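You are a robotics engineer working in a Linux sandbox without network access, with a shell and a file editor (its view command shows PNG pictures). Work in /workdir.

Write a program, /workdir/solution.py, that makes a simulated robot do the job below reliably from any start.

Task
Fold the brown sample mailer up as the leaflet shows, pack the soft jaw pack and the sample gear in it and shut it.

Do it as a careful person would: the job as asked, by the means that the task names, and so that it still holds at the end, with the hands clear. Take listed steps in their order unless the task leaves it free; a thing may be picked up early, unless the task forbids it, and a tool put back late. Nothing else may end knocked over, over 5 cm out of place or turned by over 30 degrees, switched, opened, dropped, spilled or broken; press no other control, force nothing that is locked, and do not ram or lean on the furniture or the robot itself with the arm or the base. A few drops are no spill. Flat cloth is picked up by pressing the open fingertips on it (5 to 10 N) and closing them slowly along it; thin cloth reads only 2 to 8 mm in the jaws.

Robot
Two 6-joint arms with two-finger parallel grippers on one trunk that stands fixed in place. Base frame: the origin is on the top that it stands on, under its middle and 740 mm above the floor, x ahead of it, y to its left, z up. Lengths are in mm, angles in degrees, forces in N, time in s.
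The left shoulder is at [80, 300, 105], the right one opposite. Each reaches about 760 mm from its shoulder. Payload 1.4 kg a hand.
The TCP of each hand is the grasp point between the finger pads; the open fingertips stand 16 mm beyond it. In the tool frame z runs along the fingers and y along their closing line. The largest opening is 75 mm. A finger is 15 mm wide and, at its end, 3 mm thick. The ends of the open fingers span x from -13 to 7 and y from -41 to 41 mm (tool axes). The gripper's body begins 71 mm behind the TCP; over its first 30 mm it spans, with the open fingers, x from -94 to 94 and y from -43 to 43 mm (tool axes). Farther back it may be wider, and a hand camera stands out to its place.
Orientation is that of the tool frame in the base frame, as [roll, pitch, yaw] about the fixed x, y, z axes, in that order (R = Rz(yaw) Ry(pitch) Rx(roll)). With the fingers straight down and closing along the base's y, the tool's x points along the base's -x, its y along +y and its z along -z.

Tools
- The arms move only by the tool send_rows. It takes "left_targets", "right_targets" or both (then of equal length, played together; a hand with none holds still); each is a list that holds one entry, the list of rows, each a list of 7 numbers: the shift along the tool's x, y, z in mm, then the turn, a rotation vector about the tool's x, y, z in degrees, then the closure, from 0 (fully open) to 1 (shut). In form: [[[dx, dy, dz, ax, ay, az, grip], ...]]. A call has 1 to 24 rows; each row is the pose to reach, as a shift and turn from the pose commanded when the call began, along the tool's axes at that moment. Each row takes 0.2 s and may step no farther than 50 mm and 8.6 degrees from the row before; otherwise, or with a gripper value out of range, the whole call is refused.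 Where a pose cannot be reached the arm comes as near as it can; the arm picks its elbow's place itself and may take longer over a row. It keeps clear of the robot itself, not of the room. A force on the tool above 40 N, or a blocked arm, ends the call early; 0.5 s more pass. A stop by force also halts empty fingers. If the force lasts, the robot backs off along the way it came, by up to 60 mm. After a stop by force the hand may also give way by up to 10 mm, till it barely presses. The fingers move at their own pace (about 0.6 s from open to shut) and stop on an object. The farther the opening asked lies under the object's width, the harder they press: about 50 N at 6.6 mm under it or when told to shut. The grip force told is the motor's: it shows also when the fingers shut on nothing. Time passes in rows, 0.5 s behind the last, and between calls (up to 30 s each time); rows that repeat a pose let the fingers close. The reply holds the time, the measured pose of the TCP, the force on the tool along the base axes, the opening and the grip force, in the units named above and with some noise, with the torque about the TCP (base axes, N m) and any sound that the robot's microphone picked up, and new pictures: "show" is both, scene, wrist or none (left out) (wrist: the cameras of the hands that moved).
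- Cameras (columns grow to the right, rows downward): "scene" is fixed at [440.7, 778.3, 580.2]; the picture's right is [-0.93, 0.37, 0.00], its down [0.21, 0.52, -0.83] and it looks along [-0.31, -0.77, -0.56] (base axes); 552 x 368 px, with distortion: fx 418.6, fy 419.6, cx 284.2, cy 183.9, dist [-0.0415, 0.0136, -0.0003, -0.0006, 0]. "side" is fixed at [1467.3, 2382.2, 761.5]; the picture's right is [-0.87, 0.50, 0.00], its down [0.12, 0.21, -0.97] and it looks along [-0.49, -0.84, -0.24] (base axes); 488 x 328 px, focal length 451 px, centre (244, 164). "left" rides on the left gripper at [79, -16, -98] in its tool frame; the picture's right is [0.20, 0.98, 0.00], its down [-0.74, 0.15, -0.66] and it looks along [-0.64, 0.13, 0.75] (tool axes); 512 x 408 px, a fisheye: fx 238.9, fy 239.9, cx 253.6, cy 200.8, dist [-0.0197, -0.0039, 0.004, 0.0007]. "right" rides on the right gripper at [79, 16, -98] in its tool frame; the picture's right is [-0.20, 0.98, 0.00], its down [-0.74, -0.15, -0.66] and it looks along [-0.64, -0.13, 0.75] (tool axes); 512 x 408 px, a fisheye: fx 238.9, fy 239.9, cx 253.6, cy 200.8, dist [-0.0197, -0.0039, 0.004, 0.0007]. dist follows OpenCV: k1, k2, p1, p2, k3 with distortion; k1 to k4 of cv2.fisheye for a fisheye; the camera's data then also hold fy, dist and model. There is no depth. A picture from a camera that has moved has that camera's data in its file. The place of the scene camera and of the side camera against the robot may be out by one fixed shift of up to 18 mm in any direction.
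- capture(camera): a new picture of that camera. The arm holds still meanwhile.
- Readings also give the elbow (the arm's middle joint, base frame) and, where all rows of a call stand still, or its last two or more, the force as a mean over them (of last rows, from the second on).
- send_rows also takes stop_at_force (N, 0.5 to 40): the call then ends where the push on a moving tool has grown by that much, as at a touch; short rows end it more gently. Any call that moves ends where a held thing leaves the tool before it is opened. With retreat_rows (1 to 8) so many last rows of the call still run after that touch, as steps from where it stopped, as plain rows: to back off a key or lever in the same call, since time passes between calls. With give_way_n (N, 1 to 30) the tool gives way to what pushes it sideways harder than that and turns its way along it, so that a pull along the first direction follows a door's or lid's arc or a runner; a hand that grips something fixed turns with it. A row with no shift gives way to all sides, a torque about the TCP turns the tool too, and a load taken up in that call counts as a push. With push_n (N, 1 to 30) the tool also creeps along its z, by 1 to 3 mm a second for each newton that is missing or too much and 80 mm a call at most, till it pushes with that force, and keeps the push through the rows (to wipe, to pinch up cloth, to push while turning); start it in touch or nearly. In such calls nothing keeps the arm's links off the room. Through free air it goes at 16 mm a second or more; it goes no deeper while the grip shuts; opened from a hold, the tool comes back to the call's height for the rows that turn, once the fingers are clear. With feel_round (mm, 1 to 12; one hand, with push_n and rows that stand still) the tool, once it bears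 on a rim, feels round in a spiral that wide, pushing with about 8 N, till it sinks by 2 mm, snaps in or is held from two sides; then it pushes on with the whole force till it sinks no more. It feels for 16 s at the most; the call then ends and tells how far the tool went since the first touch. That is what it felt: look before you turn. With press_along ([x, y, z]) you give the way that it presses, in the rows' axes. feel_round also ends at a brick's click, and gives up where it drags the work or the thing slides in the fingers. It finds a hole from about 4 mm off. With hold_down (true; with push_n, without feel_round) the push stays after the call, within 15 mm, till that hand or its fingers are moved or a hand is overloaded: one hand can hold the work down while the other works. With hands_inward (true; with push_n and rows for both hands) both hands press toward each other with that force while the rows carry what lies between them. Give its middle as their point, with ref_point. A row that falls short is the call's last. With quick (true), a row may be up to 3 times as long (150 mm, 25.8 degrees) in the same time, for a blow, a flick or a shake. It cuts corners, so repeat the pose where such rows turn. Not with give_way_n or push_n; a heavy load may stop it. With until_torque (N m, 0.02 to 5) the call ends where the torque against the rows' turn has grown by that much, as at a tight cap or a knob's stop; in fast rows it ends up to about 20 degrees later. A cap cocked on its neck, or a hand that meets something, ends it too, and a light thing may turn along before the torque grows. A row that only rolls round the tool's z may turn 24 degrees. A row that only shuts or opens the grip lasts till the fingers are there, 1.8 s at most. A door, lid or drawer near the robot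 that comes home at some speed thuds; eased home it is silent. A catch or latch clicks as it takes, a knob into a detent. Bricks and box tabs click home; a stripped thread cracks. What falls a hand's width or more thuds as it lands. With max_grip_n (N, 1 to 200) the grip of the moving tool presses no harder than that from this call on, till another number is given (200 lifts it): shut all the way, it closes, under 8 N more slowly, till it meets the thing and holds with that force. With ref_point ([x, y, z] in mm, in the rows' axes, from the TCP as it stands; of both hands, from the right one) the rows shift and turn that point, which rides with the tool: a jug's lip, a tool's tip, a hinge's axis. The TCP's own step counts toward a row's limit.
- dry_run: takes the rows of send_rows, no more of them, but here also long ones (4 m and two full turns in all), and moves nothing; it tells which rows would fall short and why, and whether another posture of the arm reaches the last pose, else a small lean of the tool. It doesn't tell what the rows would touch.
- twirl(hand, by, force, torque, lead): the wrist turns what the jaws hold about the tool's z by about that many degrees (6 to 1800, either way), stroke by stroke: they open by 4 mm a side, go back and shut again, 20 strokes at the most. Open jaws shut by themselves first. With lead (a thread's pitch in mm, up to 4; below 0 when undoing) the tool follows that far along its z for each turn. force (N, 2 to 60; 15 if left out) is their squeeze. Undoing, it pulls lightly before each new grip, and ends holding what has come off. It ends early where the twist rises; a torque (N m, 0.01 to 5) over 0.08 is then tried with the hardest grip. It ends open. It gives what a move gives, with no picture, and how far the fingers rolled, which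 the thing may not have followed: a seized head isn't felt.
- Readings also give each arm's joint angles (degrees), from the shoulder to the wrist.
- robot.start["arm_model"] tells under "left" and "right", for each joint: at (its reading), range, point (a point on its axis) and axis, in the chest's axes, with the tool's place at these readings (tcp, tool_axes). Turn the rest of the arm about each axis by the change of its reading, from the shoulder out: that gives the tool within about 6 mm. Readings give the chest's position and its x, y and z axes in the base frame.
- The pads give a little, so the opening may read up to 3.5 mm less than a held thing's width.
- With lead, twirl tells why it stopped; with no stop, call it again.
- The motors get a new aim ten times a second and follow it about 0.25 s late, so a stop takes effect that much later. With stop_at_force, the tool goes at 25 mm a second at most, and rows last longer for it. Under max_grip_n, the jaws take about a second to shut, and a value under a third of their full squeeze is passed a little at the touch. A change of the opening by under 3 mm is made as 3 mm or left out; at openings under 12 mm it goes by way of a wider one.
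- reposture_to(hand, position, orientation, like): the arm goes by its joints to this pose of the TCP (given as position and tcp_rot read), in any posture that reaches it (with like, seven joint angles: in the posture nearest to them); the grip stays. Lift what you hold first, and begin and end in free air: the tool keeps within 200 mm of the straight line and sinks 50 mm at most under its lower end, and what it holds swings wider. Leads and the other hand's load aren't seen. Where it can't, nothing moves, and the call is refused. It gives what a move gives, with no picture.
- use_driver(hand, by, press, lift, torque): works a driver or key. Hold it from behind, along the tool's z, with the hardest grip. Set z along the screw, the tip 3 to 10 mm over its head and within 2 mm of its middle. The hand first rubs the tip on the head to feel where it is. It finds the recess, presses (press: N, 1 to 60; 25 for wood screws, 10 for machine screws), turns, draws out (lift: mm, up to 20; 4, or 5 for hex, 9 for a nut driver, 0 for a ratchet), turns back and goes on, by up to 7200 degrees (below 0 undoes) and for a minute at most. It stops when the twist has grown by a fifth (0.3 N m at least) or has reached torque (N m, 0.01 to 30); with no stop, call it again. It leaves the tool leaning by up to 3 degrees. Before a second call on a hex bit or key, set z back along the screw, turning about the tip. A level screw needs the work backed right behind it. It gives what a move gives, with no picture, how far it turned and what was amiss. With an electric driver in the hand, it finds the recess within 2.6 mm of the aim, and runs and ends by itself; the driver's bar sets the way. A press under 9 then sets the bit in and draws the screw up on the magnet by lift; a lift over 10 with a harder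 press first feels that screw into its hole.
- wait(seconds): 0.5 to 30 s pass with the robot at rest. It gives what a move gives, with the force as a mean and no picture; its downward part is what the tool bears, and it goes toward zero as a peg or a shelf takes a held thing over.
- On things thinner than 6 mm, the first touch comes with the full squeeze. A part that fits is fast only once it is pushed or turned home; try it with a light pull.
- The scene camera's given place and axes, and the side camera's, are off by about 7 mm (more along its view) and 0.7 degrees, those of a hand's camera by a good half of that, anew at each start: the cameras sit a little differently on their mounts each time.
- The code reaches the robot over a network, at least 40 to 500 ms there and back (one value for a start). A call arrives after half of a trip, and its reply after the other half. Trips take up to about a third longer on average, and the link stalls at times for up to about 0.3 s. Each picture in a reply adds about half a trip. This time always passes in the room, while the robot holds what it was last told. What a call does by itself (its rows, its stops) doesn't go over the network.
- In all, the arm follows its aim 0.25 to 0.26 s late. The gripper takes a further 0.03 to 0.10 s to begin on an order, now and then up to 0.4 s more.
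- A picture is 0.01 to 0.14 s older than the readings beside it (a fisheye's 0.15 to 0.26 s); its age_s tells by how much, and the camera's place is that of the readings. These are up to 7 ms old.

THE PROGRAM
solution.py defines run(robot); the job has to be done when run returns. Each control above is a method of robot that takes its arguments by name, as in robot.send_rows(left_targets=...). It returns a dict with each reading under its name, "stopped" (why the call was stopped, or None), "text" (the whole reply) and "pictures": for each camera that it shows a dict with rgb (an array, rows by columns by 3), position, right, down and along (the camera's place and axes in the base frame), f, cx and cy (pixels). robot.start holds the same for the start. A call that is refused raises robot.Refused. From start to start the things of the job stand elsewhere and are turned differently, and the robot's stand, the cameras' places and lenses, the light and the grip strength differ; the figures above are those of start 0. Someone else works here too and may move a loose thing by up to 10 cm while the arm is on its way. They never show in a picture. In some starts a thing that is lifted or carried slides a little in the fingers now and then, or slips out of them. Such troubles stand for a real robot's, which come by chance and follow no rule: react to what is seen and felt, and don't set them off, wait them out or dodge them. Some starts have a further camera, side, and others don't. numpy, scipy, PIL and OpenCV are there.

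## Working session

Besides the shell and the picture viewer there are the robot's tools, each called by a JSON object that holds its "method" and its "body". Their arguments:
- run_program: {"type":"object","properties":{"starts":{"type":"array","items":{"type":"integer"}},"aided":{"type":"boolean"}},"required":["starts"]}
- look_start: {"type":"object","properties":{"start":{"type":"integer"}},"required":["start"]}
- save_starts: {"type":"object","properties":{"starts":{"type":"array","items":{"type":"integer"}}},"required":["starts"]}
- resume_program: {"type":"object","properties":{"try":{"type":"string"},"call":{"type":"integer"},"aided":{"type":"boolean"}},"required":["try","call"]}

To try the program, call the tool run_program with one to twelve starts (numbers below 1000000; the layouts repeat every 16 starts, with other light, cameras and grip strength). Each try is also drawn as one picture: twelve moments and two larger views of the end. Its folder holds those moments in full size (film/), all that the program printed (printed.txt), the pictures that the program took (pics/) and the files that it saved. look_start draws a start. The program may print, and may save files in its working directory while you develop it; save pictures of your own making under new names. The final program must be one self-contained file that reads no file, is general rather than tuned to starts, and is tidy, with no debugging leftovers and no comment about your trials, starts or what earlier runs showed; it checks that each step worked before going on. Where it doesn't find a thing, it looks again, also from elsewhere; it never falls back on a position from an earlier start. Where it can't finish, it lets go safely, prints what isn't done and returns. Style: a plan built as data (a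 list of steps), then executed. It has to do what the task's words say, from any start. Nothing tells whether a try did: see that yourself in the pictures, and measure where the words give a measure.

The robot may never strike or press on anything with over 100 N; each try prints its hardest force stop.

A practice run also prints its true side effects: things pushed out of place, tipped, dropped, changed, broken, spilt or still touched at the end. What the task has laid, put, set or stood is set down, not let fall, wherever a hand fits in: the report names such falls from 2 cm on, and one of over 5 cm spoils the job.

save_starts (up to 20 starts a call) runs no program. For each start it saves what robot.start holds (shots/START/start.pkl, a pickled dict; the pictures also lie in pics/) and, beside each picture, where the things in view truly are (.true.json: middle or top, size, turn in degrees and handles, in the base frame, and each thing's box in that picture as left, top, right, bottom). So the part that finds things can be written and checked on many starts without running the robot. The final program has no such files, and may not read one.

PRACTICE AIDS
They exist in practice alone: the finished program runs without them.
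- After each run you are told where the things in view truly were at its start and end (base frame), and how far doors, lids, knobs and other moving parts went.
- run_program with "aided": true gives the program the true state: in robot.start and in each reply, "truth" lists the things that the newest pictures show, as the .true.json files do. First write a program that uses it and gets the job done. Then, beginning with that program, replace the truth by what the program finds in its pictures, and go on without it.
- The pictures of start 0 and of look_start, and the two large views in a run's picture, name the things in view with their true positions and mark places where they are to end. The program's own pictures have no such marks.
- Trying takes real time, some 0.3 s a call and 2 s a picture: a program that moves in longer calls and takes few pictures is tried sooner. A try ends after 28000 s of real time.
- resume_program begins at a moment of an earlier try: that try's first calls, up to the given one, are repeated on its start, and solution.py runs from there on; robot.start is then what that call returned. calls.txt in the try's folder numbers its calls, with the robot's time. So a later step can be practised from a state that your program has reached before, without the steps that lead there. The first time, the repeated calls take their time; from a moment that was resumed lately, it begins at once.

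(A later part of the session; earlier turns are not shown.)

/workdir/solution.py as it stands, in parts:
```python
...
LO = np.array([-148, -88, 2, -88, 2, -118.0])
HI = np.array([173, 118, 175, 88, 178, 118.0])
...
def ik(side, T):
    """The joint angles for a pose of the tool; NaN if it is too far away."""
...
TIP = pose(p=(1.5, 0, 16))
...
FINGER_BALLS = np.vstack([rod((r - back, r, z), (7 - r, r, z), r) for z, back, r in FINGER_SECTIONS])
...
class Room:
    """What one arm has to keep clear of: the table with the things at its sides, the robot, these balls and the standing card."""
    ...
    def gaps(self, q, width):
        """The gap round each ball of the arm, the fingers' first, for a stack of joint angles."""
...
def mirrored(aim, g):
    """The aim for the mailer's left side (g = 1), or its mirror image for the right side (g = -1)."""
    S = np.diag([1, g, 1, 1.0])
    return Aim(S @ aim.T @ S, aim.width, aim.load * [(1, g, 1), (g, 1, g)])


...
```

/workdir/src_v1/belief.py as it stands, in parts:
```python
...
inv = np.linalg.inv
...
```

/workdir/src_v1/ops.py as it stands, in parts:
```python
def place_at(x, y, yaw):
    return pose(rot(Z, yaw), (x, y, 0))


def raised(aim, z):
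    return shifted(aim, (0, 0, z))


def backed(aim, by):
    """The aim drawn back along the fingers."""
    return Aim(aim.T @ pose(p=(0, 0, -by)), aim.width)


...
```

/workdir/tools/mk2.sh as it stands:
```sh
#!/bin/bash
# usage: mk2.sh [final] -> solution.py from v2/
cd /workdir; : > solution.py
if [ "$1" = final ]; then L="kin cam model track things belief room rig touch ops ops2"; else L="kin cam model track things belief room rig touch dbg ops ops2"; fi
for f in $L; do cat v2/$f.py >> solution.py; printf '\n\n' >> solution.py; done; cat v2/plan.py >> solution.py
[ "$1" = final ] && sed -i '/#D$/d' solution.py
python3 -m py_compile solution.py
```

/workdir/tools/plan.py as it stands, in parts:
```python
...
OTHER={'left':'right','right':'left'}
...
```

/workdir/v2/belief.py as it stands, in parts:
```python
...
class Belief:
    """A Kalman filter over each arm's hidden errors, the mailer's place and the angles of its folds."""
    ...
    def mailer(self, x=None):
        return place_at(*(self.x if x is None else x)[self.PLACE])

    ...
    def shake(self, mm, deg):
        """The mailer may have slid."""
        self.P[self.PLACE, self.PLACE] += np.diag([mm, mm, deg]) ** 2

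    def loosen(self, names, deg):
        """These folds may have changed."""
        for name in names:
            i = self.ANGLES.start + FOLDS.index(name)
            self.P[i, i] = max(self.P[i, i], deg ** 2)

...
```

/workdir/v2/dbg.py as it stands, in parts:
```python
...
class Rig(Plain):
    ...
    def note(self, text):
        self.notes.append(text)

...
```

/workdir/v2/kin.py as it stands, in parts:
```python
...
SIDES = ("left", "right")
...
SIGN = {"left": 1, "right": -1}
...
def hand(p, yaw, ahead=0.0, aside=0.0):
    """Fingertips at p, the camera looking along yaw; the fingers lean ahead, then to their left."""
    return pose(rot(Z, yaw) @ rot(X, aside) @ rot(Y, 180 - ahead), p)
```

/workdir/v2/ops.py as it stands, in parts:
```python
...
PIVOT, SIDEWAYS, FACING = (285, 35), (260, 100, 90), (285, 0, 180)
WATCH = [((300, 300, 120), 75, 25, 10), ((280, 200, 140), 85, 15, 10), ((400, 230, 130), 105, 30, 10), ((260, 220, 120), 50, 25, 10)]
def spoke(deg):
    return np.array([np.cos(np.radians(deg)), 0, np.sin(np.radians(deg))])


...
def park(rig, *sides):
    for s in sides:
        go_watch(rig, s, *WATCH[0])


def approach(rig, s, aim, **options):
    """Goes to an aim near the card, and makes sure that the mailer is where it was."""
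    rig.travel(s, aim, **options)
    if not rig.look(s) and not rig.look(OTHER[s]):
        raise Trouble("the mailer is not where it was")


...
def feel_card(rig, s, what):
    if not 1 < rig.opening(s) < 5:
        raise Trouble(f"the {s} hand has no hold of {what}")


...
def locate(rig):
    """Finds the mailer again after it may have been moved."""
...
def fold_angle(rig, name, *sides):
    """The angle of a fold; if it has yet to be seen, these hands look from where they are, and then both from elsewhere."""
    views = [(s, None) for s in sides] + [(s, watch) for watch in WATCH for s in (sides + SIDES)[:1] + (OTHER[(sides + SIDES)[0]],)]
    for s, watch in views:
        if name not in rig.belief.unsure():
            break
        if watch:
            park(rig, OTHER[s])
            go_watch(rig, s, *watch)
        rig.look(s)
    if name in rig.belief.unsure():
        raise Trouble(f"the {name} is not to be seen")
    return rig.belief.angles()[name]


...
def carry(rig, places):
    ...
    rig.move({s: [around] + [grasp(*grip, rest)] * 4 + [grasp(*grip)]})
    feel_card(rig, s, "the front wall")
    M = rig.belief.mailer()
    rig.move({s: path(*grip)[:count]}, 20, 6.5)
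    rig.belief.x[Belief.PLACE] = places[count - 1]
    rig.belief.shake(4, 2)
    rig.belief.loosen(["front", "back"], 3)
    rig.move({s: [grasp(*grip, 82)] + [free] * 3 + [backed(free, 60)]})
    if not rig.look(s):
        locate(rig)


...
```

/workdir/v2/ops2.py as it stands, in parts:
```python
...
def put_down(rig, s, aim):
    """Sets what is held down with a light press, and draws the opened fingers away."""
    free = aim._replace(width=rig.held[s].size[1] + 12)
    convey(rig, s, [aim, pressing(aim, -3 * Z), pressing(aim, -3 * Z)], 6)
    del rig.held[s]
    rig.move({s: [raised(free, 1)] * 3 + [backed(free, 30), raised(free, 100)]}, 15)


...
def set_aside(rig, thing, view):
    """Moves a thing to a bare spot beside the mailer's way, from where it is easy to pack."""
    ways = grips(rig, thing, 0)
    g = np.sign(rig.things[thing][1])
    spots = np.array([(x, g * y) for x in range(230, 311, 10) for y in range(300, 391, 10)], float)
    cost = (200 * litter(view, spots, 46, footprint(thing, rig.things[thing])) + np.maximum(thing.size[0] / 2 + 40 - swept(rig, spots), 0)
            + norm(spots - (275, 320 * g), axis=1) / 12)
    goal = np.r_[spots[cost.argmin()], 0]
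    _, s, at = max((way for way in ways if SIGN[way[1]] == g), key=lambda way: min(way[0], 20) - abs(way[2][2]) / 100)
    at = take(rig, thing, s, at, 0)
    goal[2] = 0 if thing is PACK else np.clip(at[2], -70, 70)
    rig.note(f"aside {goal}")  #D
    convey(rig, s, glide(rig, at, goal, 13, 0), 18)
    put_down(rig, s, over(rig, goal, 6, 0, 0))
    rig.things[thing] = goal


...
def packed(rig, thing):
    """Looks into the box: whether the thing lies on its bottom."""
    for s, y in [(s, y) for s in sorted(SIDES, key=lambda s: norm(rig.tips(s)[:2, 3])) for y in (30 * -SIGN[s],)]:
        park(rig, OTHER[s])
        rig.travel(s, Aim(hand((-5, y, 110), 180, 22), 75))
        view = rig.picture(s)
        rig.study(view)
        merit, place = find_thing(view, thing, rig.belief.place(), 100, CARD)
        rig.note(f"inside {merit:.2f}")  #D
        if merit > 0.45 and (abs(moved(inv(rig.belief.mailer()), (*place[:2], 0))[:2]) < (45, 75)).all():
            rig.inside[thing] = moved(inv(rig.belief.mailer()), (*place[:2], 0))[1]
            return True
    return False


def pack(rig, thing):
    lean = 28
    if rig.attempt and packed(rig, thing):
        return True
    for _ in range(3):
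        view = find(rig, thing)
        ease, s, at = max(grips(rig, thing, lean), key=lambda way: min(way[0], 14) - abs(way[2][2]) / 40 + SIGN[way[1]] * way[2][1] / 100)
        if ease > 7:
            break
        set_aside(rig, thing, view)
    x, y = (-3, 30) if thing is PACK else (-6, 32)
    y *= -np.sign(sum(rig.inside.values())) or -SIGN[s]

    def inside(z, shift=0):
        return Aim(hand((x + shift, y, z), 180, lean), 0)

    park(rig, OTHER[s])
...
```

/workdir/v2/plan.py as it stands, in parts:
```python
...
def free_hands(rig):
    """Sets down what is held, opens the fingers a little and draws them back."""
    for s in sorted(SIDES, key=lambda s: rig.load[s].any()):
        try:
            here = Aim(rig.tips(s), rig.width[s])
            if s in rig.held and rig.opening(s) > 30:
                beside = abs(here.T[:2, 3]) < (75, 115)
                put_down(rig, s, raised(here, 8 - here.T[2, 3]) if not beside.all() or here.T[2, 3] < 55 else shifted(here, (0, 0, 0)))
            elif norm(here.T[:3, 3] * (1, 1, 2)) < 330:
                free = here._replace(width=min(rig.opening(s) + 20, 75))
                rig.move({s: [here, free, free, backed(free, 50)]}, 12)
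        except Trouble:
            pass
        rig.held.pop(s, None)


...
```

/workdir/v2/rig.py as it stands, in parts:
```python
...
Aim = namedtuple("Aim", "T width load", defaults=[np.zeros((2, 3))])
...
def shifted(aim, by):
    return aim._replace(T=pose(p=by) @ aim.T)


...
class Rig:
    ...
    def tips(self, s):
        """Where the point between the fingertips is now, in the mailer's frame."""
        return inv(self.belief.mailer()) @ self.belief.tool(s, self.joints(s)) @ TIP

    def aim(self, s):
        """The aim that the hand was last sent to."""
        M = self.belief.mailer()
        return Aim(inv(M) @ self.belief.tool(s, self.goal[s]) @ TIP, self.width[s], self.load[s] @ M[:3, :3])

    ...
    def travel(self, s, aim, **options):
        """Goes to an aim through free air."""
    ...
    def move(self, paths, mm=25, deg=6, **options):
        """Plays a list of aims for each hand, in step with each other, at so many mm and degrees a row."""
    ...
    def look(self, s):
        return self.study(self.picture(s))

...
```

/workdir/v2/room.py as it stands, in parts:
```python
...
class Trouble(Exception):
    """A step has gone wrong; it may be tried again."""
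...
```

```bash
cd /workdir && python3 - <<'E'
p='/workdir/v2/ops2.py'; s=open(p).read()
s=s.replace("for x in range(230, 311, 10) for y in range(300, 391, 10)]","for x in range(280, 321, 10) for y in range(300, 391, 10)]")
s=s.replace("norm(spots - (275, 320 * g), axis=1) / 12)","norm(spots - (295, 320 * g), axis=1) / 12)")
s=s.replace("        if ease > 7:\n            break","        if ease > 2:\n            break")
s=s.replace('''    for s, y in [(s, y) for s in sorted(SIDES, key=lambda s: norm(rig.tips(s)[:2, 3])) for y in (30 * -SIGN[s],)]:
        park(rig, OTHER[s])
        rig.travel(s, Aim(hand((-5, y, 110), 180, 22), 75))''','''    for s in sorted(SIDES, key=lambda s: norm(rig.tips(s)[:2, 3])):
        park(rig, OTHER[s])
        rig.travel(s, Aim(hand((-5, -30 * SIGN[s], 110), 180, 22), 75))''')
open(p,'w').write(s)
p='/workdir/v2/ops.py'; s=open(p).read()
s=s.replace('''    views = [(s, None) for s in sides] + [(s, watch) for watch in WATCH for s in (sides + SIDES)[:1] + (OTHER[(sides + SIDES)[0]],)]
    for s, watch in views:''','''    first = sides[0] if sides else "left"
    for s, watch in [(s, None) for s in sides] + [(s, watch) for watch in WATCH for s in (first, OTHER[first])]:''')
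open(p,'w').write(s)
p='/workdir/v2/plan.py'; s=open(p).read()
s=s.replace('''                beside = abs(here.T[:2, 3]) < (75, 115)
                put_down(rig, s, raised(here, 8 - here.T[2, 3]) if not beside.all() or here.T[2, 3] < 55 else shifted(here, (0, 0, 0)))
''','''                rig.move({s: [shifted(here, ((0, 185 * -SIGN[s], here.T[2, 3]) - here.T[:3, 3]) * (here.T[2, 3] > 50))]})
                put_down(rig, s, raised(rig.aim(s), 7 - here.T[2, 3]))
''')
open(p,'w').write(s)
E
tools/mk2.sh; OMP_NUM_THREADS=1 NOMARGIN=1 python3 tools/mock2.py 4 0 1 2 3 5 6 7 > /tmp/a.txt 2>&1 & cd /workdir; OMP_NUM_THREADS=1 NOMARGIN=1 python3 tools/mock2.py 8 9 10 11 12 13 14 15 > /tmp/b.txt 2>&1; wait; grep -v route /tmp/a.txt /tmp/b.txt | cut -c1-200; grep -h route /tmp/a.txt /tmp/b.txt | awk '{print $2,$3}' | sort | uniq -c
```

```text
/tmp/a.txt:mock 4 done 308 calls 636 s; real 9
/tmp/a.txt:mock 0 done 299 calls 619 s; real 8
/tmp/a.txt:Could not lift the tuck flap yet: the right hand cannot reach [361.   8.  92.].
/tmp/a.txt:Could not lift the tuck flap yet: the front wall is out of reach.
/tmp/a.txt:Could not lift the tuck flap yet: the front wall is out of reach.
/tmp/a.txt:Could not lift the tuck flap yet: the front wall is out of reach.
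/tmp/a.txt:Could not lift the tuck flap yet: the front wall is out of reach.
/tmp/a.txt:Could not lift the tuck flap yet: the front wall is out of reach.
/tmp/a.txt:Could not lift the tuck flap yet: the front wall is out of reach.
/tmp/a.txt:Not done: lift the tuck flap; stand the back wall up; lift the edge of the first side; lift the edge of the second side; fold in the ears of the second side; fold in the ears of the first s
/tmp/a.txt:mock 1 done 96 calls 141 s; real 4
/tmp/a.txt:mock 2 done 299 calls 620 s; real 8
/tmp/a.txt:Could not lift the tuck flap yet: the right hand cannot reach [344.   6.  92.].
/tmp/a.txt:mock 3 done 306 calls 625 s; real 8
/tmp/a.txt:mock 5 done 308 calls 634 s; real 9
/tmp/a.txt:Could not lift the tuck flap yet: the right hand cannot reach [359.  12.  92.].
/tmp/a.txt:mock 6 done 318 calls 654 s; real 10
/tmp/a.txt:Could not lift the tuck flap yet: the front wall is out of reach.
/tmp/a.txt:Could not lift the tuck flap yet: the front wall is out of reach.
/tmp/a.txt:Could not lift the tuck flap yet: the front wall is out of reach.
/tmp/a.txt:Could not lift the tuck flap yet: the front wall is out of reach.
/tmp/a.txt:Could not lift the tuck flap yet: the front wall is out of reach.
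/tmp/a.txt:Could not lift the tuck flap yet: the front wall is out of reach.
/tmp/a.txt:Could not lift the tuck flap yet: the front wall is out of reach.
/tmp/a.txt:Not done: lift the tuck flap; stand the back wall up; lift the edge of the first side; lift the edge of the second side; fold in the ears of the second side; fold in the ears of the first s
/tmp/a.txt:mock 7 done 88 calls 123 s; real 3
/tmp/b.txt:Could not lift the tuck flap yet: the right hand cannot reach [362.   9.  92.].
/tmp/b.txt:Could not lift the tuck flap yet: the front wall is out of reach.
/tmp/b.txt:Could not lift the tuck flap yet: the front wall is out of reach.
/tmp/b.txt:Could not lift the tuck flap yet: the front wall is out of reach.
/tmp/b.txt:Could not lift the tuck flap yet: the front wall is out of reach.
/tmp/b.txt:Could not lift the tuck flap yet: the front wall is out of reach.
/tmp/b.txt:Could not lift the tuck flap yet: the front wall is out of reach.
/tmp/b.txt:Not done: lift the tuck flap; stand the back wall up; lift the edge of the first side; lift the edge of the second side; fold in the ears of the second side; fold in the ears of the first s
/tmp/b.txt:mock 8 done 84 calls 120 s; real 4
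/tmp/b.txt:mock 9 done 299 calls 618 s; real 9
/tmp/b.txt:mock 10 done 298 calls 616 s; real 9
/tmp/b.txt:mock 11 done 297 calls 614 s; real 9
/tmp/b.txt:Could not lift the tuck flap yet: the right hand cannot reach [362.   9.  92.].
/tmp/b.txt:Could not lift the tuck flap yet: the front wall is out of reach.
/tmp/b.txt:Could not lift the tuck flap yet: the front wall is out of reach.
/tmp/b.txt:Could not lift the tuck flap yet: the front wall is out of reach.
/tmp/b.txt:Could not lift the tuck flap yet: the front wall is out of reach.
/tmp/b.txt:Could not lift the tuck flap yet: the front wall is out of reach.
/tmp/b.txt:Could not lift the tuck flap yet: the front wall is out of reach.
/tmp/b.txt:Not done: lift the tuck flap; stand the back wall up; lift the edge of the first side; lift the edge of the second side; fold in the ears of the second side; fold in the ears of the first s
/tmp/b.txt:mock 12 done 94 calls 143 s; real 4
/tmp/b.txt:Could not lift the tuck flap yet: the front wall is out of reach.
/tmp/b.txt:Could not lift the tuck flap yet: the front wall is out of reach.
/tmp/b.txt:Could not lift the tuck flap yet: the front wall is out of reach.
/tmp/b.txt:Could not lift the tuck flap yet: the front wall is out of reach.
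/tmp/b.txt:Could not lift the tuck flap yet: the front wall is out of reach.
/tmp/b.txt:Could not lift the tuck flap yet: the front wall is out of reach.
/tmp/b.txt:Could not lift the tuck flap yet: the front wall is out of reach.
/tmp/b.txt:Not done: lift the tuck flap; stand the back wall up; lift the edge of the first side; lift the edge of the second side; fold in the ears of the second side; fold in the ears of the first s
/tmp/b.txt:mock 13 done 77 calls 105 s; real 3
/tmp/b.txt:Could not lift the tuck flap yet: the right hand cannot reach [358.   9.  92.].
/tmp/b.txt:Could not lift the tuck flap yet: the front wall is out of reach.
/tmp/b.txt:Could not lift the tuck flap yet: the front wall is out of reach.
/tmp/b.txt:Could not lift the tuck flap yet: the front wall is out of reach.
/tmp/b.txt:Could not lift the tuck flap yet: the front wall is out of reach.
/tmp/b.txt:Could not lift the tuck flap yet: the front wall is out of reach.
/tmp/b.txt:Could not lift the tuck flap yet: the front wall is out of reach.
/tmp/b.txt:Not done: lift the tuck flap; stand the back wall up; lift the edge of the first side; lift the edge of the second side; fold in the ears of the second side; fold in the ears of the first s
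/tmp/b.txt:mock 14 done 93 calls 129 s; real 3
/tmp/b.txt:mock 15 done 298 calls 618 s; real 9
     10 fold_ears>fold_ear:1284 left
     10 fold_ears>fold_ear:1284 right
      7 pack>take:1431 left
      2 raise_front>hold:1042 right
     10 roll_side>hold:1042 left
     10 roll_side>hold:1042 right
```

```bash
cd /workdir && cat > /tmp/t2.py <<'E'
G={'__name__':'sol'}; exec(open('/workdir/solution.py').read(),G); globals().update(G)
def grasp(g, y, wall=90, width=0, ahead=8):
    return mirrored(Aim(hand((57, y, 1.5) + 36 * spoke(wall), 90, ahead, 90 - wall), width), g)
def ease(s,M,aims):
    q=np.array([ik(s,M@a.T@inv(TIP)) for a in aims]); 
    if np.isnan(q).any(): return 'far'
    lim=np.minimum(q - LO - (0, 50, 20, 0, 15, 0), HI - q - (0, 0, 20, 0, 15, 0)).min(0)
    g=Room(s,[]).gaps(q,0)[:, 2 * len(FINGER_BALLS):].min()
    return f"{min(lim.min(),g,20):.0f}"+(f"q{lim.argmin()+1}" if lim.min()<min(g,20) else "g" if g<20 else "")
L={1:(240,112,-36),3:(214,-4,-5),7:(292,-7,-9),8:(221,63,-34),13:(286,4,-6),14:(248,22,-18),'p0':(285,35,0),'p20':(285,35,20),'p45':(285,35,45),'p70':(285,35,70),'p90':(285,35,90),'S':SIDEWAYS,'p120':(285,35,120),'p150':(285,35,150),'p180':(285,35,180),'F':FACING}
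print(' '*14,*[f"{s[0]}{g:+d}/{y:+d}".rjust(9) for s in SIDES for g in (1,-1) for y in (-35,35)])
for k,p in L.items():
    M=place_at(*p)
    for nm,f in (('at',lambda g,y:[grasp(g,y)]),('rest',lambda g,y:[grasp(g,y,75),backed(grasp(g,y,75),60)])):
        print(f"{k!s:6}{nm:8}",*[ease(s,M,f(g,y)).rjust(9) for s in SIDES for g in (1,-1) for y in (-35,35)])
E
python3 /tmp/t2.py; sed -n '/def carry/,/^def /p' src/ops.py
```

```text
                 l+1/-35   l+1/+35   l-1/-35   l-1/+35   r+1/-35   r+1/+35   r-1/-35   r-1/+35
1     at            17q6        20        20        20        20      10q4     -57q6     -56q6
1     rest          -8q4      -6q4      -6q4      -5q4      15q4       far       far     -57q6
3     at           -24q6     -17q6        20        20        20        20     -33q6     -26q6
3     rest         -19q4      -9q4       1q4      -9q4       6q4      -0q4     -23q6     -17q6
7     at           -12q6      -5q6        20      16q4        20        20     -27q6     -21q6
7     rest           far       far       far       far      -4q4       far       far     -14q4
8     at             7q6      19q6        20        20        20        20     -60q6     -60q6
8     rest         -13q4      -9q4      -7q4      -8q4      18q4      10q4     -53q6     -52q6
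13    at           -15q6      -7q6        20      19q4        20      20q4     -26q6     -20q6
13    rest           far     -23q4     -16q4       far      -6q4       far       far     -16q4
14    at            -7q6       3q6        20        20        20        20     -42q6     -38q6
14    rest           far     -16q4     -10q4       far       8q4      -3q4     -33q6     -28q6
p0    at           -17q6      -9q6        20        20        20      13q4     -23q6     -17q6
p0    rest           far     -14q4      -6q4       far       far       far       far       far
p20   at           -35q6     -29q6        20        20      19q4      11q4      -6q6       2q6
p20   rest         -25q6     -19q6       6q4      -2q4       far       far       far       far
p45   at           -58q6     -56q6        20        20      12q4      10q4       7q4      11q4
p45   rest         -46q6     -43q6      18q4      13q4       far       far       far       far
p70   at           -42q6     -37q6        20        20       7q4      11q4      13q4      10q4
p70   rest         -57q6     -55q6        20        20       far       far       far       far
p90   at           -21q6     -12q6        20        20      -4q6       4q6      18q4      10q4
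p90   rest         -35q6     -26q6        20        20       far       far       far       far
S     at           -29q6     -18q6        20        20       far       1q4       3q4       far
S     rest         -46q6     -39q6      16q2        20       far       far       far       far
p120  at            13q6        20        20        20     -30q6     -25q6        20      15q4
p120  rest           6q6        20        20        20       far     -20q4      -9q4       far
p150  at              20        20       2q6      15q6     -58q6     -57q6        20        20
p150  rest            20        20      -8q6       9q6     -48q6     -46q6      15q4       3q4
p180  at              20        20     -31q6     -24q6     -37q6     -31q6        20        20
p180  rest            20        20     -45q6     -40q6     -49q6     -45q6        20        20
F     at              20        20     -34q6     -28q6     -34q6     -28q6        20        20
F     rest            20        20     -47q6     -43q6     -47q6     -43q6        20        20
def carry(rig, stops, sides=SIDES):
    """Takes the standing front wall between the fingers and slides the mailer through these places."""
    M, rest = rig.belief.mailer(), rig.belief.angles()["front"]

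    def grasp(g, y, wall=90, width=0):
        return mirrored(Aim(hand((57, y, 1.5) + 36 * spoke(wall), 90, 8, 90 - wall), width), g)

    def path(*grip):
        return [Aim(inv(M) @ place_at(*p) @ grasp(*grip).T, 0) for p in stops]

    s, *grip = rig.choose({(s, g, y): {s: [grasp(g, y)] + path(g, y)} for s in sides for g in (1, -1) for y in (-35, 35)})
    print(s, grip)
    park(rig, OTHER[s])
    around = grasp(*grip, rest, 30)
    rig.move({s: [backed(around, 60)]}, 35, 8, by_joints=True)
    rig.move({s: [around]}, max_grip_n=15)
    rig.move({s: [grasp(*grip, rest)] * 4 + [grasp(*grip)]})
    rig.say("gripped", s)
    rig.move({s: path(*grip)}, 20, 6)
    rig.belief.x[Belief.PLACE] = stops[-1]
    rig.belief.shake(3, 2)
    rig.move({s: [grasp(*grip, 80)] + [grasp(*grip, 80, 30)] * 3 + [backed(grasp(*grip, 80, 30), 60)]})
    return s


Pinch = namedtuple("Pinch", "edge length way ahead", defaults=[0])


def pinch(P, angle, width, down=0, lift=0, inward=0, low=0, out=0):
```

```bash
cd /workdir && python3 - <<'E'
p='/workdir/v2/ops.py'; s=open(p).read()
a=s.index("    def grasp(g, y, wall=90, width=0):"); b=s.index("    if not rig.look(s):\n        locate(rig)")
s=s[:a]+'''    def grasp(g, y, ahead, wall=90, width=0):
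        return mirrored(Aim(hand((57, y, 1.5) + 36 * spoke(wall), 90, ahead), width), g)

    def around(*grip):
        return shifted(grasp(*grip, rest, 36), 10 * np.cos(np.radians(rest)) * X)

    def path(*grip):
        return [Aim(inv(M) @ place_at(*p) @ grasp(*grip).T, 0) for p in places]

    def reach(s, *grip):
        ease = np.minimum.accumulate([20, rig.ease(s, [around(*grip), raised(around(*grip), 45)])] + [
            rig.ease(s, [aim, raised(aim, 45)]) for aim in path(*grip)])[2:]
        return (ease > 6).sum(), ease[max((ease > 6).sum() - 1, 0)]

    (count, _), s, *grip = max((reach(s, g, y, ahead), s, g, y, ahead) for s in SIDES for g in (1, -1) for y, ahead in ((-35, 8), (35, 8), (-45, 20)))
    if not count:
        raise Trouble("the front wall is out of reach")
    rig.note(f"carry {s} {grip} {count}/{len(places)}")  #D
    park(rig, OTHER[s])
    approach(rig, s, raised(around(*grip), 45), max_grip_n=15)
    rig.move({s: [around(*grip)] + [grasp(*grip, rest)] * 4 + [grasp(*grip)]})
    feel_card(rig, s, "the front wall")
    M = rig.belief.mailer()
    rig.move({s: path(*grip)[:count]}, 20, 6.5)
    rig.belief.x[Belief.PLACE] = places[count - 1]
    rig.belief.shake(4, 2)
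    rig.belief.loosen(["front", "back"], 3)
    rig.move({s: [grasp(*grip, 84)] + [around(*grip)] * 3 + [raised(around(*grip), 45)]})
'''+s[b:]
open(p,'w').write(s)
E
cat > tools/mockall.sh <<'E'
#!/bin/bash
cd /workdir; export OMP_NUM_THREADS=1
python3 tools/mock2.py 0 1 2 3 4 5 6 7 > /tmp/a.txt 2>&1 &
python3 tools/mock2.py 8 9 10 11 12 13 14 15 > /tmp/b.txt 2>&1; wait; cat /tmp/a.txt /tmp/b.txt > /tmp/c.txt
E
chmod +x tools/mockall.sh; tools/mk2.sh; LOUD=1 NOMARGIN=1 tools/mockall.sh; grep -E "^(Cou|Not|mock|Trace)|carry" /tmp/c.txt | sed -E 's/^([0-9]+)@[0-9]+.*(carry.*carry)/\1 \2/; s/^([0-9]+)@[0-9]+ [^c]*carry/\1 carry/' | cut -c1-160 | uniq
```

```text
5@79 tuck=10 carry left [-1, -35, 8] 22/22 w42.5 w42.5
7 carry left [-1, 35, 8] 15/23 carry right [-1, -35, 8] 5/5 w42.00000000000001 w42.00000000000001
mock 0 done 302 calls 631 s; real 9
5@94 tuck=10 carry left [-1, -35, 8] 31/31 w42.5 w42.5
7 carry left [-1, 35, 8] 15/23 carry right [-1, -35, 8] 5/5 w42.00000000000001 w42.00000000000001
mock 1 done 316 calls 657 s; real 10
5@79 tuck=10 carry left [-1, -35, 8] 19/19 w42.5 w42.5
7 carry left [-1, 35, 8] 15/23 carry right [-1, -35, 8] 5/5 w42.00000000000001 w42.00000000000001
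mock 2 done 302 calls 632 s; real 8
5@79 tuck=10 carry left [-1, -35, 8] 25/25 w42.5 w42.5
7 carry left [-1, 35, 8] 15/23 carry right [-1, -35, 8] 5/5 w42.00000000000001 w42.00000000000001
mock 3 done 300 calls 624 s; real 8
5@90 tuck=10 carry left [-1, -35, 8] 22/22 w42.5 w42.5
7 carry left [-1, 35, 8] 15/23 carry right [-1, -35, 8] 5/5 w42.00000000000001 w42.00000000000001
mock 4 done 311 calls 647 s; real 9
5@90 tuck=10 carry left [-1, -35, 8] 21/21 w42.5 w42.5
7 carry left [-1, 35, 8] 15/23 carry right [-1, -35, 8] 5/5 w42.00000000000001 w42.00000000000001
mock 5 done 311 calls 645 s; real 9
5@91 tuck=10 carry left [-1, -35, 8] 28/28 w42.5 w42.5
7 carry left [-1, 35, 8] 15/23 carry right [-1, -35, 8] 5/5 w42.00000000000001 w42.00000000000001
mock 6 done 312 calls 651 s; real 9
5@89 tuck=10 carry left [-1, -45, 20] 26/26 w42.5 w42.5
7 carry left [-1, 35, 8] 15/23 carry right [-1, -35, 8] 5/5 w42.00000000000001 w42.00000000000001
mock 7 done 310 calls 639 s; real 10
5@81 tuck=10 carry left [-1, -35, 8] 31/31 w42.5 w42.5
7 carry left [-1, 35, 8] 15/23 carry right [-1, -35, 8] 5/5 w42.00000000000001 w42.00000000000001
mock 8 done 314 calls 656 s; real 11
5@79 tuck=10 carry left [-1, -35, 8] 21/21 w42.5 w42.5
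7 carry left [-1, 35, 8] 15/23 carry right [-1, -35, 8] 5/5 w42.00000000000001 w42.00000000000001
mock 9 done 302 calls 630 s; real 9
5@79 tuck=10 carry left [-1, -35, 8] 19/19 w42.5 w42.5
7 carry left [-1, 35, 8] 15/23 carry right [-1, -35, 8] 5/5 w42.00000000000001 w42.00000000000001
mock 10 done 301 calls 628 s; real 8
5@79 tuck=10 carry left [-1, -35, 8] 21/21 w42.5 w42.5
7 carry left [-1, 35, 8] 15/23 carry right [-1, -35, 8] 5/5 w42.00000000000001 w42.00000000000001
mock 11 done 300 calls 626 s; real 8
5@90 tuck=10 carry left [-1, -45, 20] 29/29 w42.5 w42.5
7 carry left [-1, 35, 8] 15/23 carry right [-1, -35, 8] 5/5 w42.00000000000001 w42.00000000000001
mock 12 done 311 calls 651 s; real 10
5@78 tuck=10 carry left [-1, -45, 20] 25/25 w42.5 w42.5
7 carry left [-1, 35, 8] 15/23 carry right [-1, -35, 8] 5/5 w42.00000000000001 w42.00000000000001
mock 13 done 300 calls 623 s; real 9
5@89 tuck=10 carry left [-1, -45, 20] 28/28 w42.5 w42.5
7 carry left [-1, 35, 8] 15/23 carry right [-1, -35, 8] 5/5 w42.00000000000001 w42.00000000000001
mock 14 done 310 calls 639 s; real 9
5@79 tuck=10 carry left [-1, 35, 8] 19/19 w42.5 w42.5
7 carry left [-1, 35, 8] 15/23 carry right [-1, -35, 8] 5/5 w42.00000000000001 w42.00000000000001
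mock 15 done 301 calls 630 s; real 9
```

```bash
cd /workdir && touch impatient
```

```text
(no output)
```

{"method": "run_program", "body": {"starts": [4,1], "aided": true}}

```text
start 4: the program ran to its end; ended at 321 s after 132 calls; force stops 0; side effects: none; picture: runs/059_start4/film.png
truly, at the start (base frame, mm): brown sample mailer middle [217.0, 94.0, 2.0], turned 108.0 degrees; soft jaw pack middle [228.0, 372.0, 10.0], turned 27.0 degrees; brown sample mailer inside top [213.0, 93.0, 3.0], turned 108.0 degrees; sample gear middle [283.0, -300.0, 9.0], turned 20.0 degrees; thumb nut middle [315.0, -388.0, 7.0], turned 90.0 degrees; brown sample mailer right front ear middle [260.0, 235.0, 2.0], turned to -0.0 degrees (shut 90.0, open 0.0); thumb nut middle [250.0, -388.0, 7.0], turned 90.0 degrees; brown sample mailer front wall middle [299.0, 122.0, 2.0], turned to 0.0 degrees (shut 90.0, open 0.0); saddle clamp middle [255.0, -468.0, 8.0], turned 97.0 degrees; brown sample mailer right outer wall middle [176.0, 216.0, 2.0], turned to 0.0 degrees (shut 90.0, open 0.0); brown sample mailer right wall top middle [166.0, 248.0, 2.0], turned to -0.0 degrees (shut 90.0, open 0.0); ribbed hand grip middle [165.0, -379.0, 24.0], turned 90.0 degrees; brown sample mailer left inner wall middle [279.0, -92.0, 2.0], turned to 0.0 degrees (shut 90.0, open 0.0); brown sample mailer right inner wall middle [155.0, 280.0, 2.0], turned to 0.0 degrees (shut 90.0, open 0.0); knob holder middle [165.0, -378.0, 4.0], turned 90.0 degrees; brown sample mailer left wall top middle [269.0, -60.0, 2.0], turned to 0.0 degrees (shut 90.0, open 0.0)
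truly, at the end (base frame, mm): brown sample mailer middle [216.0, 94.0, 2.0], turned 109.0 degrees; soft jaw pack middle [312.0, 348.0, 10.0], turned 0.0 degrees; brown sample mailer inside top [212.0, 93.0, 3.0], turned 109.0 degrees; sample gear middle [288.0, -321.0, 9.0], turned 21.0 degrees; thumb nut middle [315.0, -388.0, 7.0], turned 90.0 degrees; thumb nut middle [250.0, -388.0, 7.0], turned 90.0 degrees; brown sample mailer right front ear middle [257.0, 235.0, 10.0], turned to 0.0 degrees (shut 90.0, open 0.0); ribbed hand grip middle [165.0, -379.0, 24.0], turned 90.0 degrees; brown sample mailer right outer wall middle [174.0, 216.0, 2.0], turned to 0.0 degrees (shut 90.0, open 0.0); brown sample mailer right wall top middle [164.0, 248.0, 2.0], turned to -0.0 degrees (shut 90.0, open 0.0); knob holder middle [165.0, -378.0, 4.0], turned 90.0 degrees; brown sample mailer right inner wall middle [153.0, 280.0, 2.0], turned to -0.0 degrees (shut 90.0, open 0.0); saddle clamp middle [255.0, -468.0, 8.0], turned 97.0 degrees; brown sample mailer front wall middle [297.0, 122.0, 11.0], turned to 17.6 degrees (shut 90.0, open 0.0); brown sample mailer right back ear middle [96.0, 180.0, 2.0], turned to 0.0 degrees (shut 90.0, open 0.0); half shell middle [165.0, -468.0, 8.0], turned 84.0 degrees
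truly, parts that move: brown sample mailer right front ear turns from 90 (shut) to 0 (open) degrees: -0 at the start, -0 to -0 on the way, 0 at the end; brown sample mailer front wall turns from 90 (shut) to 0 (open) degrees: 0 at the start, 0 to 38.3 on the way, 17.6 at the end; brown sample mailer right outer wall turns from 90 (shut) to 0 (open) degrees: 0 at the start, 0 to 0.1 on the way, 0 at the end; brown sample mailer right wall top turns from 90 (shut) to 0 (open) degrees: -0 at the start, -0 to -0 on the way, -0 at the end; brown sample mailer left inner wall turns from 90 (shut) to 0 (open) degrees: 0 at the start, 0 to 0 on the way, -0 at the end; brown sample mailer right inner wall turns from 90 (shut) to 0 (open) degrees: 0 at the start, 0 to 0 on the way, -0 at the end; brown sample mailer left wall top turns from 90 (shut) to 0 (open) degrees: 0 at the start, 0 to 0 on the way, -0 at the end; brown sample mailer right back ear turns from 90 (shut) to 0 (open) degrees: 0 at the start, 0 to 0 on the way, 0 at the end
0@26 
1@39 pack 0.96 [2. 0.] aside [310. 350.   0.]
2@53 gear 0.87 [-1.  2.] aside [ 290. -320.  -10.]
3@63 front=18 left -35.0 -1 w57.1 w56.2
Could not stand the front wall up yet: the front is not to be seen.
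  95 front=18[78?]
Could not stand the front wall up yet: the front is not to be seen.
  131 
Not done: stand the front wall up; lift the tuck flap; stand the back wall up; lift the edge of the first side; lift the edge of the second side; fold in the ears of the second side; fold in the ears of the first side; roll in the first side; roll in the second side; pack the soft jaw pack; pack the sample gear; fold in the first wing; fold in the second wing; bend the tuck flap; shut the lid.
real 253s cpu 14s

start 1: the program ran to its end; ended at 335 s after 170 calls; force stops 0; side effects: none; picture: runs/059_start1/film.png
truly, at the start (base frame, mm): brown sample mailer middle [240.0, 112.0, 2.0], turned 54.0 degrees; soft jaw pack middle [177.0, 381.0, 10.0], turned 63.0 degrees; brown sample mailer inside top [237.0, 115.0, 3.0], turned 54.0 degrees; sample gear middle [137.0, -140.0, 9.0], turned 31.0 degrees; chuck piston middle [220.0, 675.0, 19.0], turned 90.0 degrees; knurled work stop middle [210.0, 585.0, 7.0], turned 90.0 degrees; chuck cover middle [85.0, 620.0, 12.0], turned 110.0 degrees; thumb nut middle [315.0, -388.0, 7.0], turned 90.0 degrees; thumb nut middle [250.0, -388.0, 7.0], turned 90.0 degrees; saddle clamp middle [255.0, -468.0, 8.0], turned 97.0 degrees; ribbed hand grip middle [165.0, -379.0, 24.0], turned 90.0 degrees; knob holder middle [165.0, -378.0, 4.0], turned 90.0 degrees; saddle clamp middle [255.0, -543.0, 8.0], turned 85.0 degrees; half shell middle [165.0, -468.0, 8.0], turned 84.0 degrees; brown sample mailer left front ear middle [240.0, -35.0, 2.0], turned to -0.0 degrees (shut 90.0, open 0.0); brown sample mailer right lid wing middle [163.0, 302.0, 2.0], turned to 0.0 degrees (shut 90.0, open 0.0)
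truly, at the end (base frame, mm): brown sample mailer middle [233.0, 118.0, 2.0], turned 54.0 degrees; soft jaw pack middle [281.0, 390.0, 10.0], turned 0.0 degrees; brown sample mailer inside top [230.0, 121.0, 3.0], turned 54.0 degrees; sample gear middle [283.0, -348.0, 9.0], turned 43.0 degrees; brown sample mailer front wall middle [302.0, 68.0, 11.0], turned to 17.6 degrees (shut 90.0, open 0.0); brown sample mailer right front ear middle [372.0, 165.0, 10.0], turned to 0.3 degrees (shut 90.0, open 0.0); brown sample mailer right outer wall middle [310.0, 222.0, 2.0], turned to 0.1 degrees (shut 90.0, open 0.0); thumb nut middle [315.0, -388.0, 7.0], turned 90.0 degrees; thumb nut middle [250.0, -388.0, 7.0], turned 90.0 degrees; brown sample mailer right wall top middle [330.0, 250.0, 2.0], turned to -0.0 degrees (shut 90.0, open 0.0); brown sample mailer back wall middle [163.0, 170.0, 2.0], turned to -0.0 degrees (shut 90.0, open 0.0); ribbed hand grip middle [165.0, -379.0, 24.0], turned 90.0 degrees; brown sample mailer left front ear middle [230.0, -28.0, 11.0], turned to 0.5 degrees (shut 90.0, open 0.0); brown sample mailer right inner wall middle [349.0, 276.0, 2.0], turned to -0.0 degrees (shut 90.0, open 0.0); brown sample mailer right back ear middle [235.0, 266.0, 2.0], turned to 0.1 degrees (shut 90.0, open 0.0); knob holder middle [165.0, -378.0, 4.0], turned 90.0 degrees
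truly, parts that move: brown sample mailer left front ear turns from 90 (shut) to 0 (open) degrees: -0 at the start, -0 to 0.5 on the way, 0.5 at the end; brown sample mailer right lid wing turns from 90 (shut) to 0 (open) degrees: 0 at the start, 0 to 0 on the way, 0 at the end; brown sample mailer right outer wall turns from 90 (shut) to 0 (open) degrees: -0 at the start, -0 to 0.1 on the way, 0.1 at the end; brown sample mailer right back ear turns from 90 (shut) to 0 (open) degrees: 0 at the start, 0 to 0.1 on the way, 0.1 at the end; brown sample mailer right wall top turns from 90 (shut) to 0 (open) degrees: 0 at the start, 0 to 0 on the way, -0 at the end; brown sample mailer right inner wall turns from 90 (shut) to 0 (open) degrees: 0 at the start, 0 to 0 on the way, -0 at the end; brown sample mailer right front ear turns from 90 (shut) to 0 (open) degrees: -0 at the start, -0 to 0.3 on the way, 0.3 at the end; brown sample mailer back wall turns from 90 (shut) to 0 (open) degrees: -0 at the start, -0.1 to -0 on the way, -0 at the end
0@26 
1@64 pack 0.93 [ 0. -1.] aside [280. 390.   0.]
Could not make room on the side of the sample gear yet: a pose was out of reach.
  76 gear 0.93 [-1.  1.] aside [ 280. -350.   56.] 74!right hand out of reach, approached as far as the arm can: row 4 (row 
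2@104 79!right hand out of reach, approached as far as the arm can: row 2 (row  gear 0.93 [0. 0.] aside [ 280. -350.    2.]
  failed 114 left -70.0 -1 w52.1 w46.4
  failed 123 left -70.0 -1 w47.6 w44.9
3@132 front=17 left -70.0 -1 w52.6 w52.5
4@143 front=18[97]
Could not lift the tuck flap yet: the left hand has no hold of the front wall.
  148 carry left [-1, -35, 8] 31/31
Could not lift the tuck flap yet: the left hand has no hold of the front wall.
  155 carry left [-1, -35, 8] 31/31
Could not lift the tuck flap yet: the left hand has no hold of the front wall.
  162 carry left [-1, -35, 8] 31/31
Could not lift the tuck flap yet: the left hand has no hold of the front wall.
  169 carry left [-1, -35, 8] 31/31
Not done: lift the tuck flap; stand the back wall up; lift the edge of the first side; lift the edge of the second side; fold in the ears of the second side; fold in the ears of the first side; roll in the first side; roll in the second side; pack the soft jaw pack; pack the sample gear; fold in the first wing; fold in the second wing; bend the tuck flap; shut the lid.
real 278s cpu 15s
```

View /workdir/runs/059_start4/film.png

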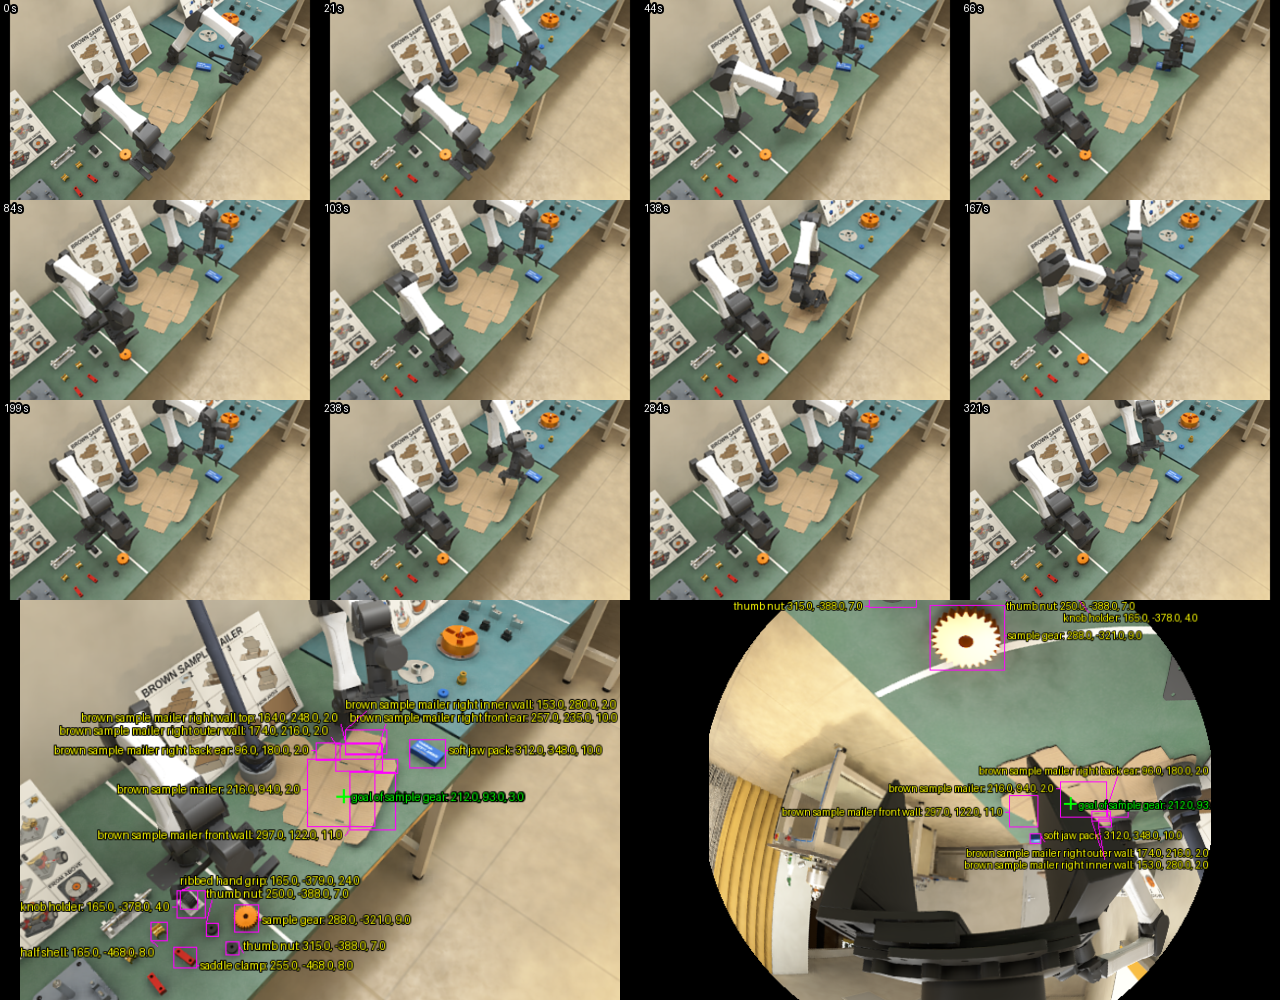

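```bash
cd /workdir && cat tools/c2.py tools/show2.py; sed -n '/^def raise_front/,/^def /p' src/ops.py; ls runs/059_start4 runs/059_start4/pics | head -30; sed -n '60,80p' runs/059_start4/calls.txt | cut -c1-150
```

```text
import sys, pickle, json, glob, os, time
for f in ('kin','cam','model','track','belief','room','rig','touch','things'):
    if os.path.exists(f'/workdir/v2/{f}.py'): exec(open(f'/workdir/v2/{f}.py').read())
np.set_printoptions(precision=1,suppress=True,linewidth=200)
def reading(d,s): return pose(Rotation.from_euler('xyz',d[s+'_tcp_rot'],degrees=True).as_matrix(),d[s+'_position'])
def rundir(r):
    r=str(r); a=r.split('_'); return sorted(glob.glob(f'/workdir/runs/{int(a[0]):03d}_start'+(a[1] if len(a)>1 else '*')))
def shots(run):
    """every hand picture of a run dir: view (with pose), belief before it, truth"""
    L=pickle.load(open(run+'/log.pkl','rb')); T={}; last={}
    files=iter(sorted(f for f in glob.glob(run+'/pics/*.png') if '/000_' not in f)[-sum(len(l['pics']) for l in L):])
    for l in L:
        T.update(l['fresh']); last.update(l['d']); l['d']=dict(last)
        for s,p in l['pics'].items():
            def make(l=l,s=s,p=p,after=False,file=next(files)):
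                B=Belief(l['mounts']); B.x=l['x'].copy(); B.P=l['P'].copy()
                if after and l.get('fits'): B.x=l['fits'][-1][3].copy()
                v=View(dict(p,rgb=cv2.imread(file)[...,::-1])); v.side=s; v.joints=ik(s,reading(l['d'],s)); v.T=B.mailer()@B.eye(s,v.joints)
                for g in (1,-1): v.hide((FINGER_CORNERS+(0,l['d'][s+'_gripper_width']/2,0))*(1,g,1),B.mount(s))
                return v,B
            yield dict(run=run[14:],n=l['n'],s=s,make=make,true=dict(T),fresh=l['fresh'],l=l)
def overlay(view,B,sc=1):
    im=cv2.resize(view.rgb[...,::-1],None,fx=sc,fy=sc,interpolation=cv2.INTER_CUBIC if sc>1 else cv2.INTER_AREA)
    if B is not None:
        m=match_edges(view,B.eye(view.side,view.joints),B.angles(),range(len(NAMES)),3)
        for p,g,s in zip(m['uv'],m['found']&(abs(m['offset'])<1.3),m['seen']):
            if s: cv2.circle(im,tuple(int(round((v+.5)*sc-.5)) for v in p),1 if sc>1 else 0,(0,255,0) if g else (0,0,255),-1)
    return im
def label(im,t): cv2.putText(im,t,(3,14),0,.5,(0,255,255),1); return im
def montage(ims,cols,out='/workdir/pics/m.png'):
    h=max(i.shape[0] for i in ims);w=max(i.shape[1] for i in ims); W=np.zeros((h*((len(ims)+cols-1)//cols),w*cols,3),np.uint8)
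    for k,i in enumerate(ims): W[h*(k//cols):h*(k//cols)+i.shape[0],w*(k%cols):w*(k%cols)+i.shape[1]]=i
    cv2.imwrite(out,W)
"""show2.py cols scale [ov] RUN_START n n ... RUN_START n ...: hand pictures -> pics/m.png"""
exec(open('/workdir/tools/c2.py').read())
cols,sc=int(sys.argv[1]),float(sys.argv[2]); A=sys.argv[3:]; ims=[]; crop=[30,0,480,408]
for a in A:
    if a.startswith('crop='): crop=list(map(int,a[5:].split(',')))
    elif '_' in a: S={f['n']:f for f in shots(rundir(a)[0])}; r=a
    elif a.isdigit():
        v,B=S[int(a)]['make'](after=True); im=overlay(v,B if 'ov' in A else None,sc)
        ims.append(label(im[int(crop[1]*sc):int(crop[3]*sc),int(crop[0]*sc):int(crop[2]*sc)].copy(),f'{r} {a} {v.side}'))
montage(ims,cols)
def raise_front(rig, top=136):
    rest = rig.belief.angles()["front"]

    def push(g, angle, bearing=True):
        p = (57, -50, 1.5) + np.interp(angle, [60, 110], [60, 54]) * spoke(angle) + 1.5 * spoke(angle - 90)
        p[2] -= np.interp(angle, [60, 110], [10, -2])
        aim = Aim(hand(p, 90, np.interp(angle, [60, 130], [28, 20])) @ pose(p=(0, 37.5, 0)), 75)
        force = (0.1 + (angle - rest) / 35) * spoke(angle + 90) - np.interp(angle, [20, 55], [4.5, 0]) * spoke(angle)
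        return mirrored(pressing(aim, force * bearing, p), g)

    holder = Aim(hand((-45, 62, 3), -90, 30), 75)
    s = rig.choose({s: {s: [push(-SIGN[s], a) for a in (20, 90, top)], OTHER[s]: [mirrored(holder, -SIGN[s])]} for s in SIDES})
    g = -SIGN[s]
    print(s)
    park(rig, OTHER[s])
    rig.move({s: [shifted(push(g, rest - 3, False), (15, 0, 50))]}, 35, 8, by_joints=True)
    rig.look(s)
    hold(rig, OTHER[s], mirrored(holder, g), 18)
    rig.move({s: [shifted(push(g, rest - 3, False), (12, 0, 0))]}, mm=20)
    rig.move({s: [push(g, a) for a in (rest, *np.arange(rest, top, 10), top)]}, mm=10)
    rig.call("wait", seconds=5)
    rig.picture(s); rig.say("held", s)
    back = [push(g, a, False) for a in np.arange(top, 65, -12)]
    rig.move({s: back + [shifted(back[-1], (12, 0, 0)), shifted(back[-1], (12, 0, 45))]}, mm=20)
    let_go(rig, OTHER[s], 70)
    rig.belief.expect("front", 78, 5)
    rig.picture(s); rig.say("free"); rig.cheat()
    rig.belief.shake(3, 2)
    return s


def raise_back(rig, top=152, y=-55):
runs/059_start4:
calls.txt
film
film.png
log.pkl
marks.pkl
pics
printed.txt
solution.py

runs/059_start4/pics:
000_left.json
000_left.png
000_right.json
000_right.png
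000_scene.json
000_scene.png
000_side.json
000_side.png
005_left.json
005_left.png
007_left.json
007_left.png
010_left.json
010_left.png
012_left.json
012_left.png
015_left.json
015_left.png
019_right.json
60 133.2 s send_rows
61 138.2 s wait
62 140.8 s send_rows
63 141.2 s capture
64 146.1 s send_rows
65 146.5 s capture
66 151.9 s send_rows
67 154.4 s send_rows
68 156.0 s send_rows
69 161.5 s send_rows
70 167.5 s wait
71 170.5 s send_rows
72 173.2 s send_rows
73 173.7 s capture
74 174.8 s capture
75 178.5 s send_rows
76 183.2 s send_rows
77 183.6 s capture
78 184.6 s capture
79 188.2 s send_rows
80 188.7 s capture
```

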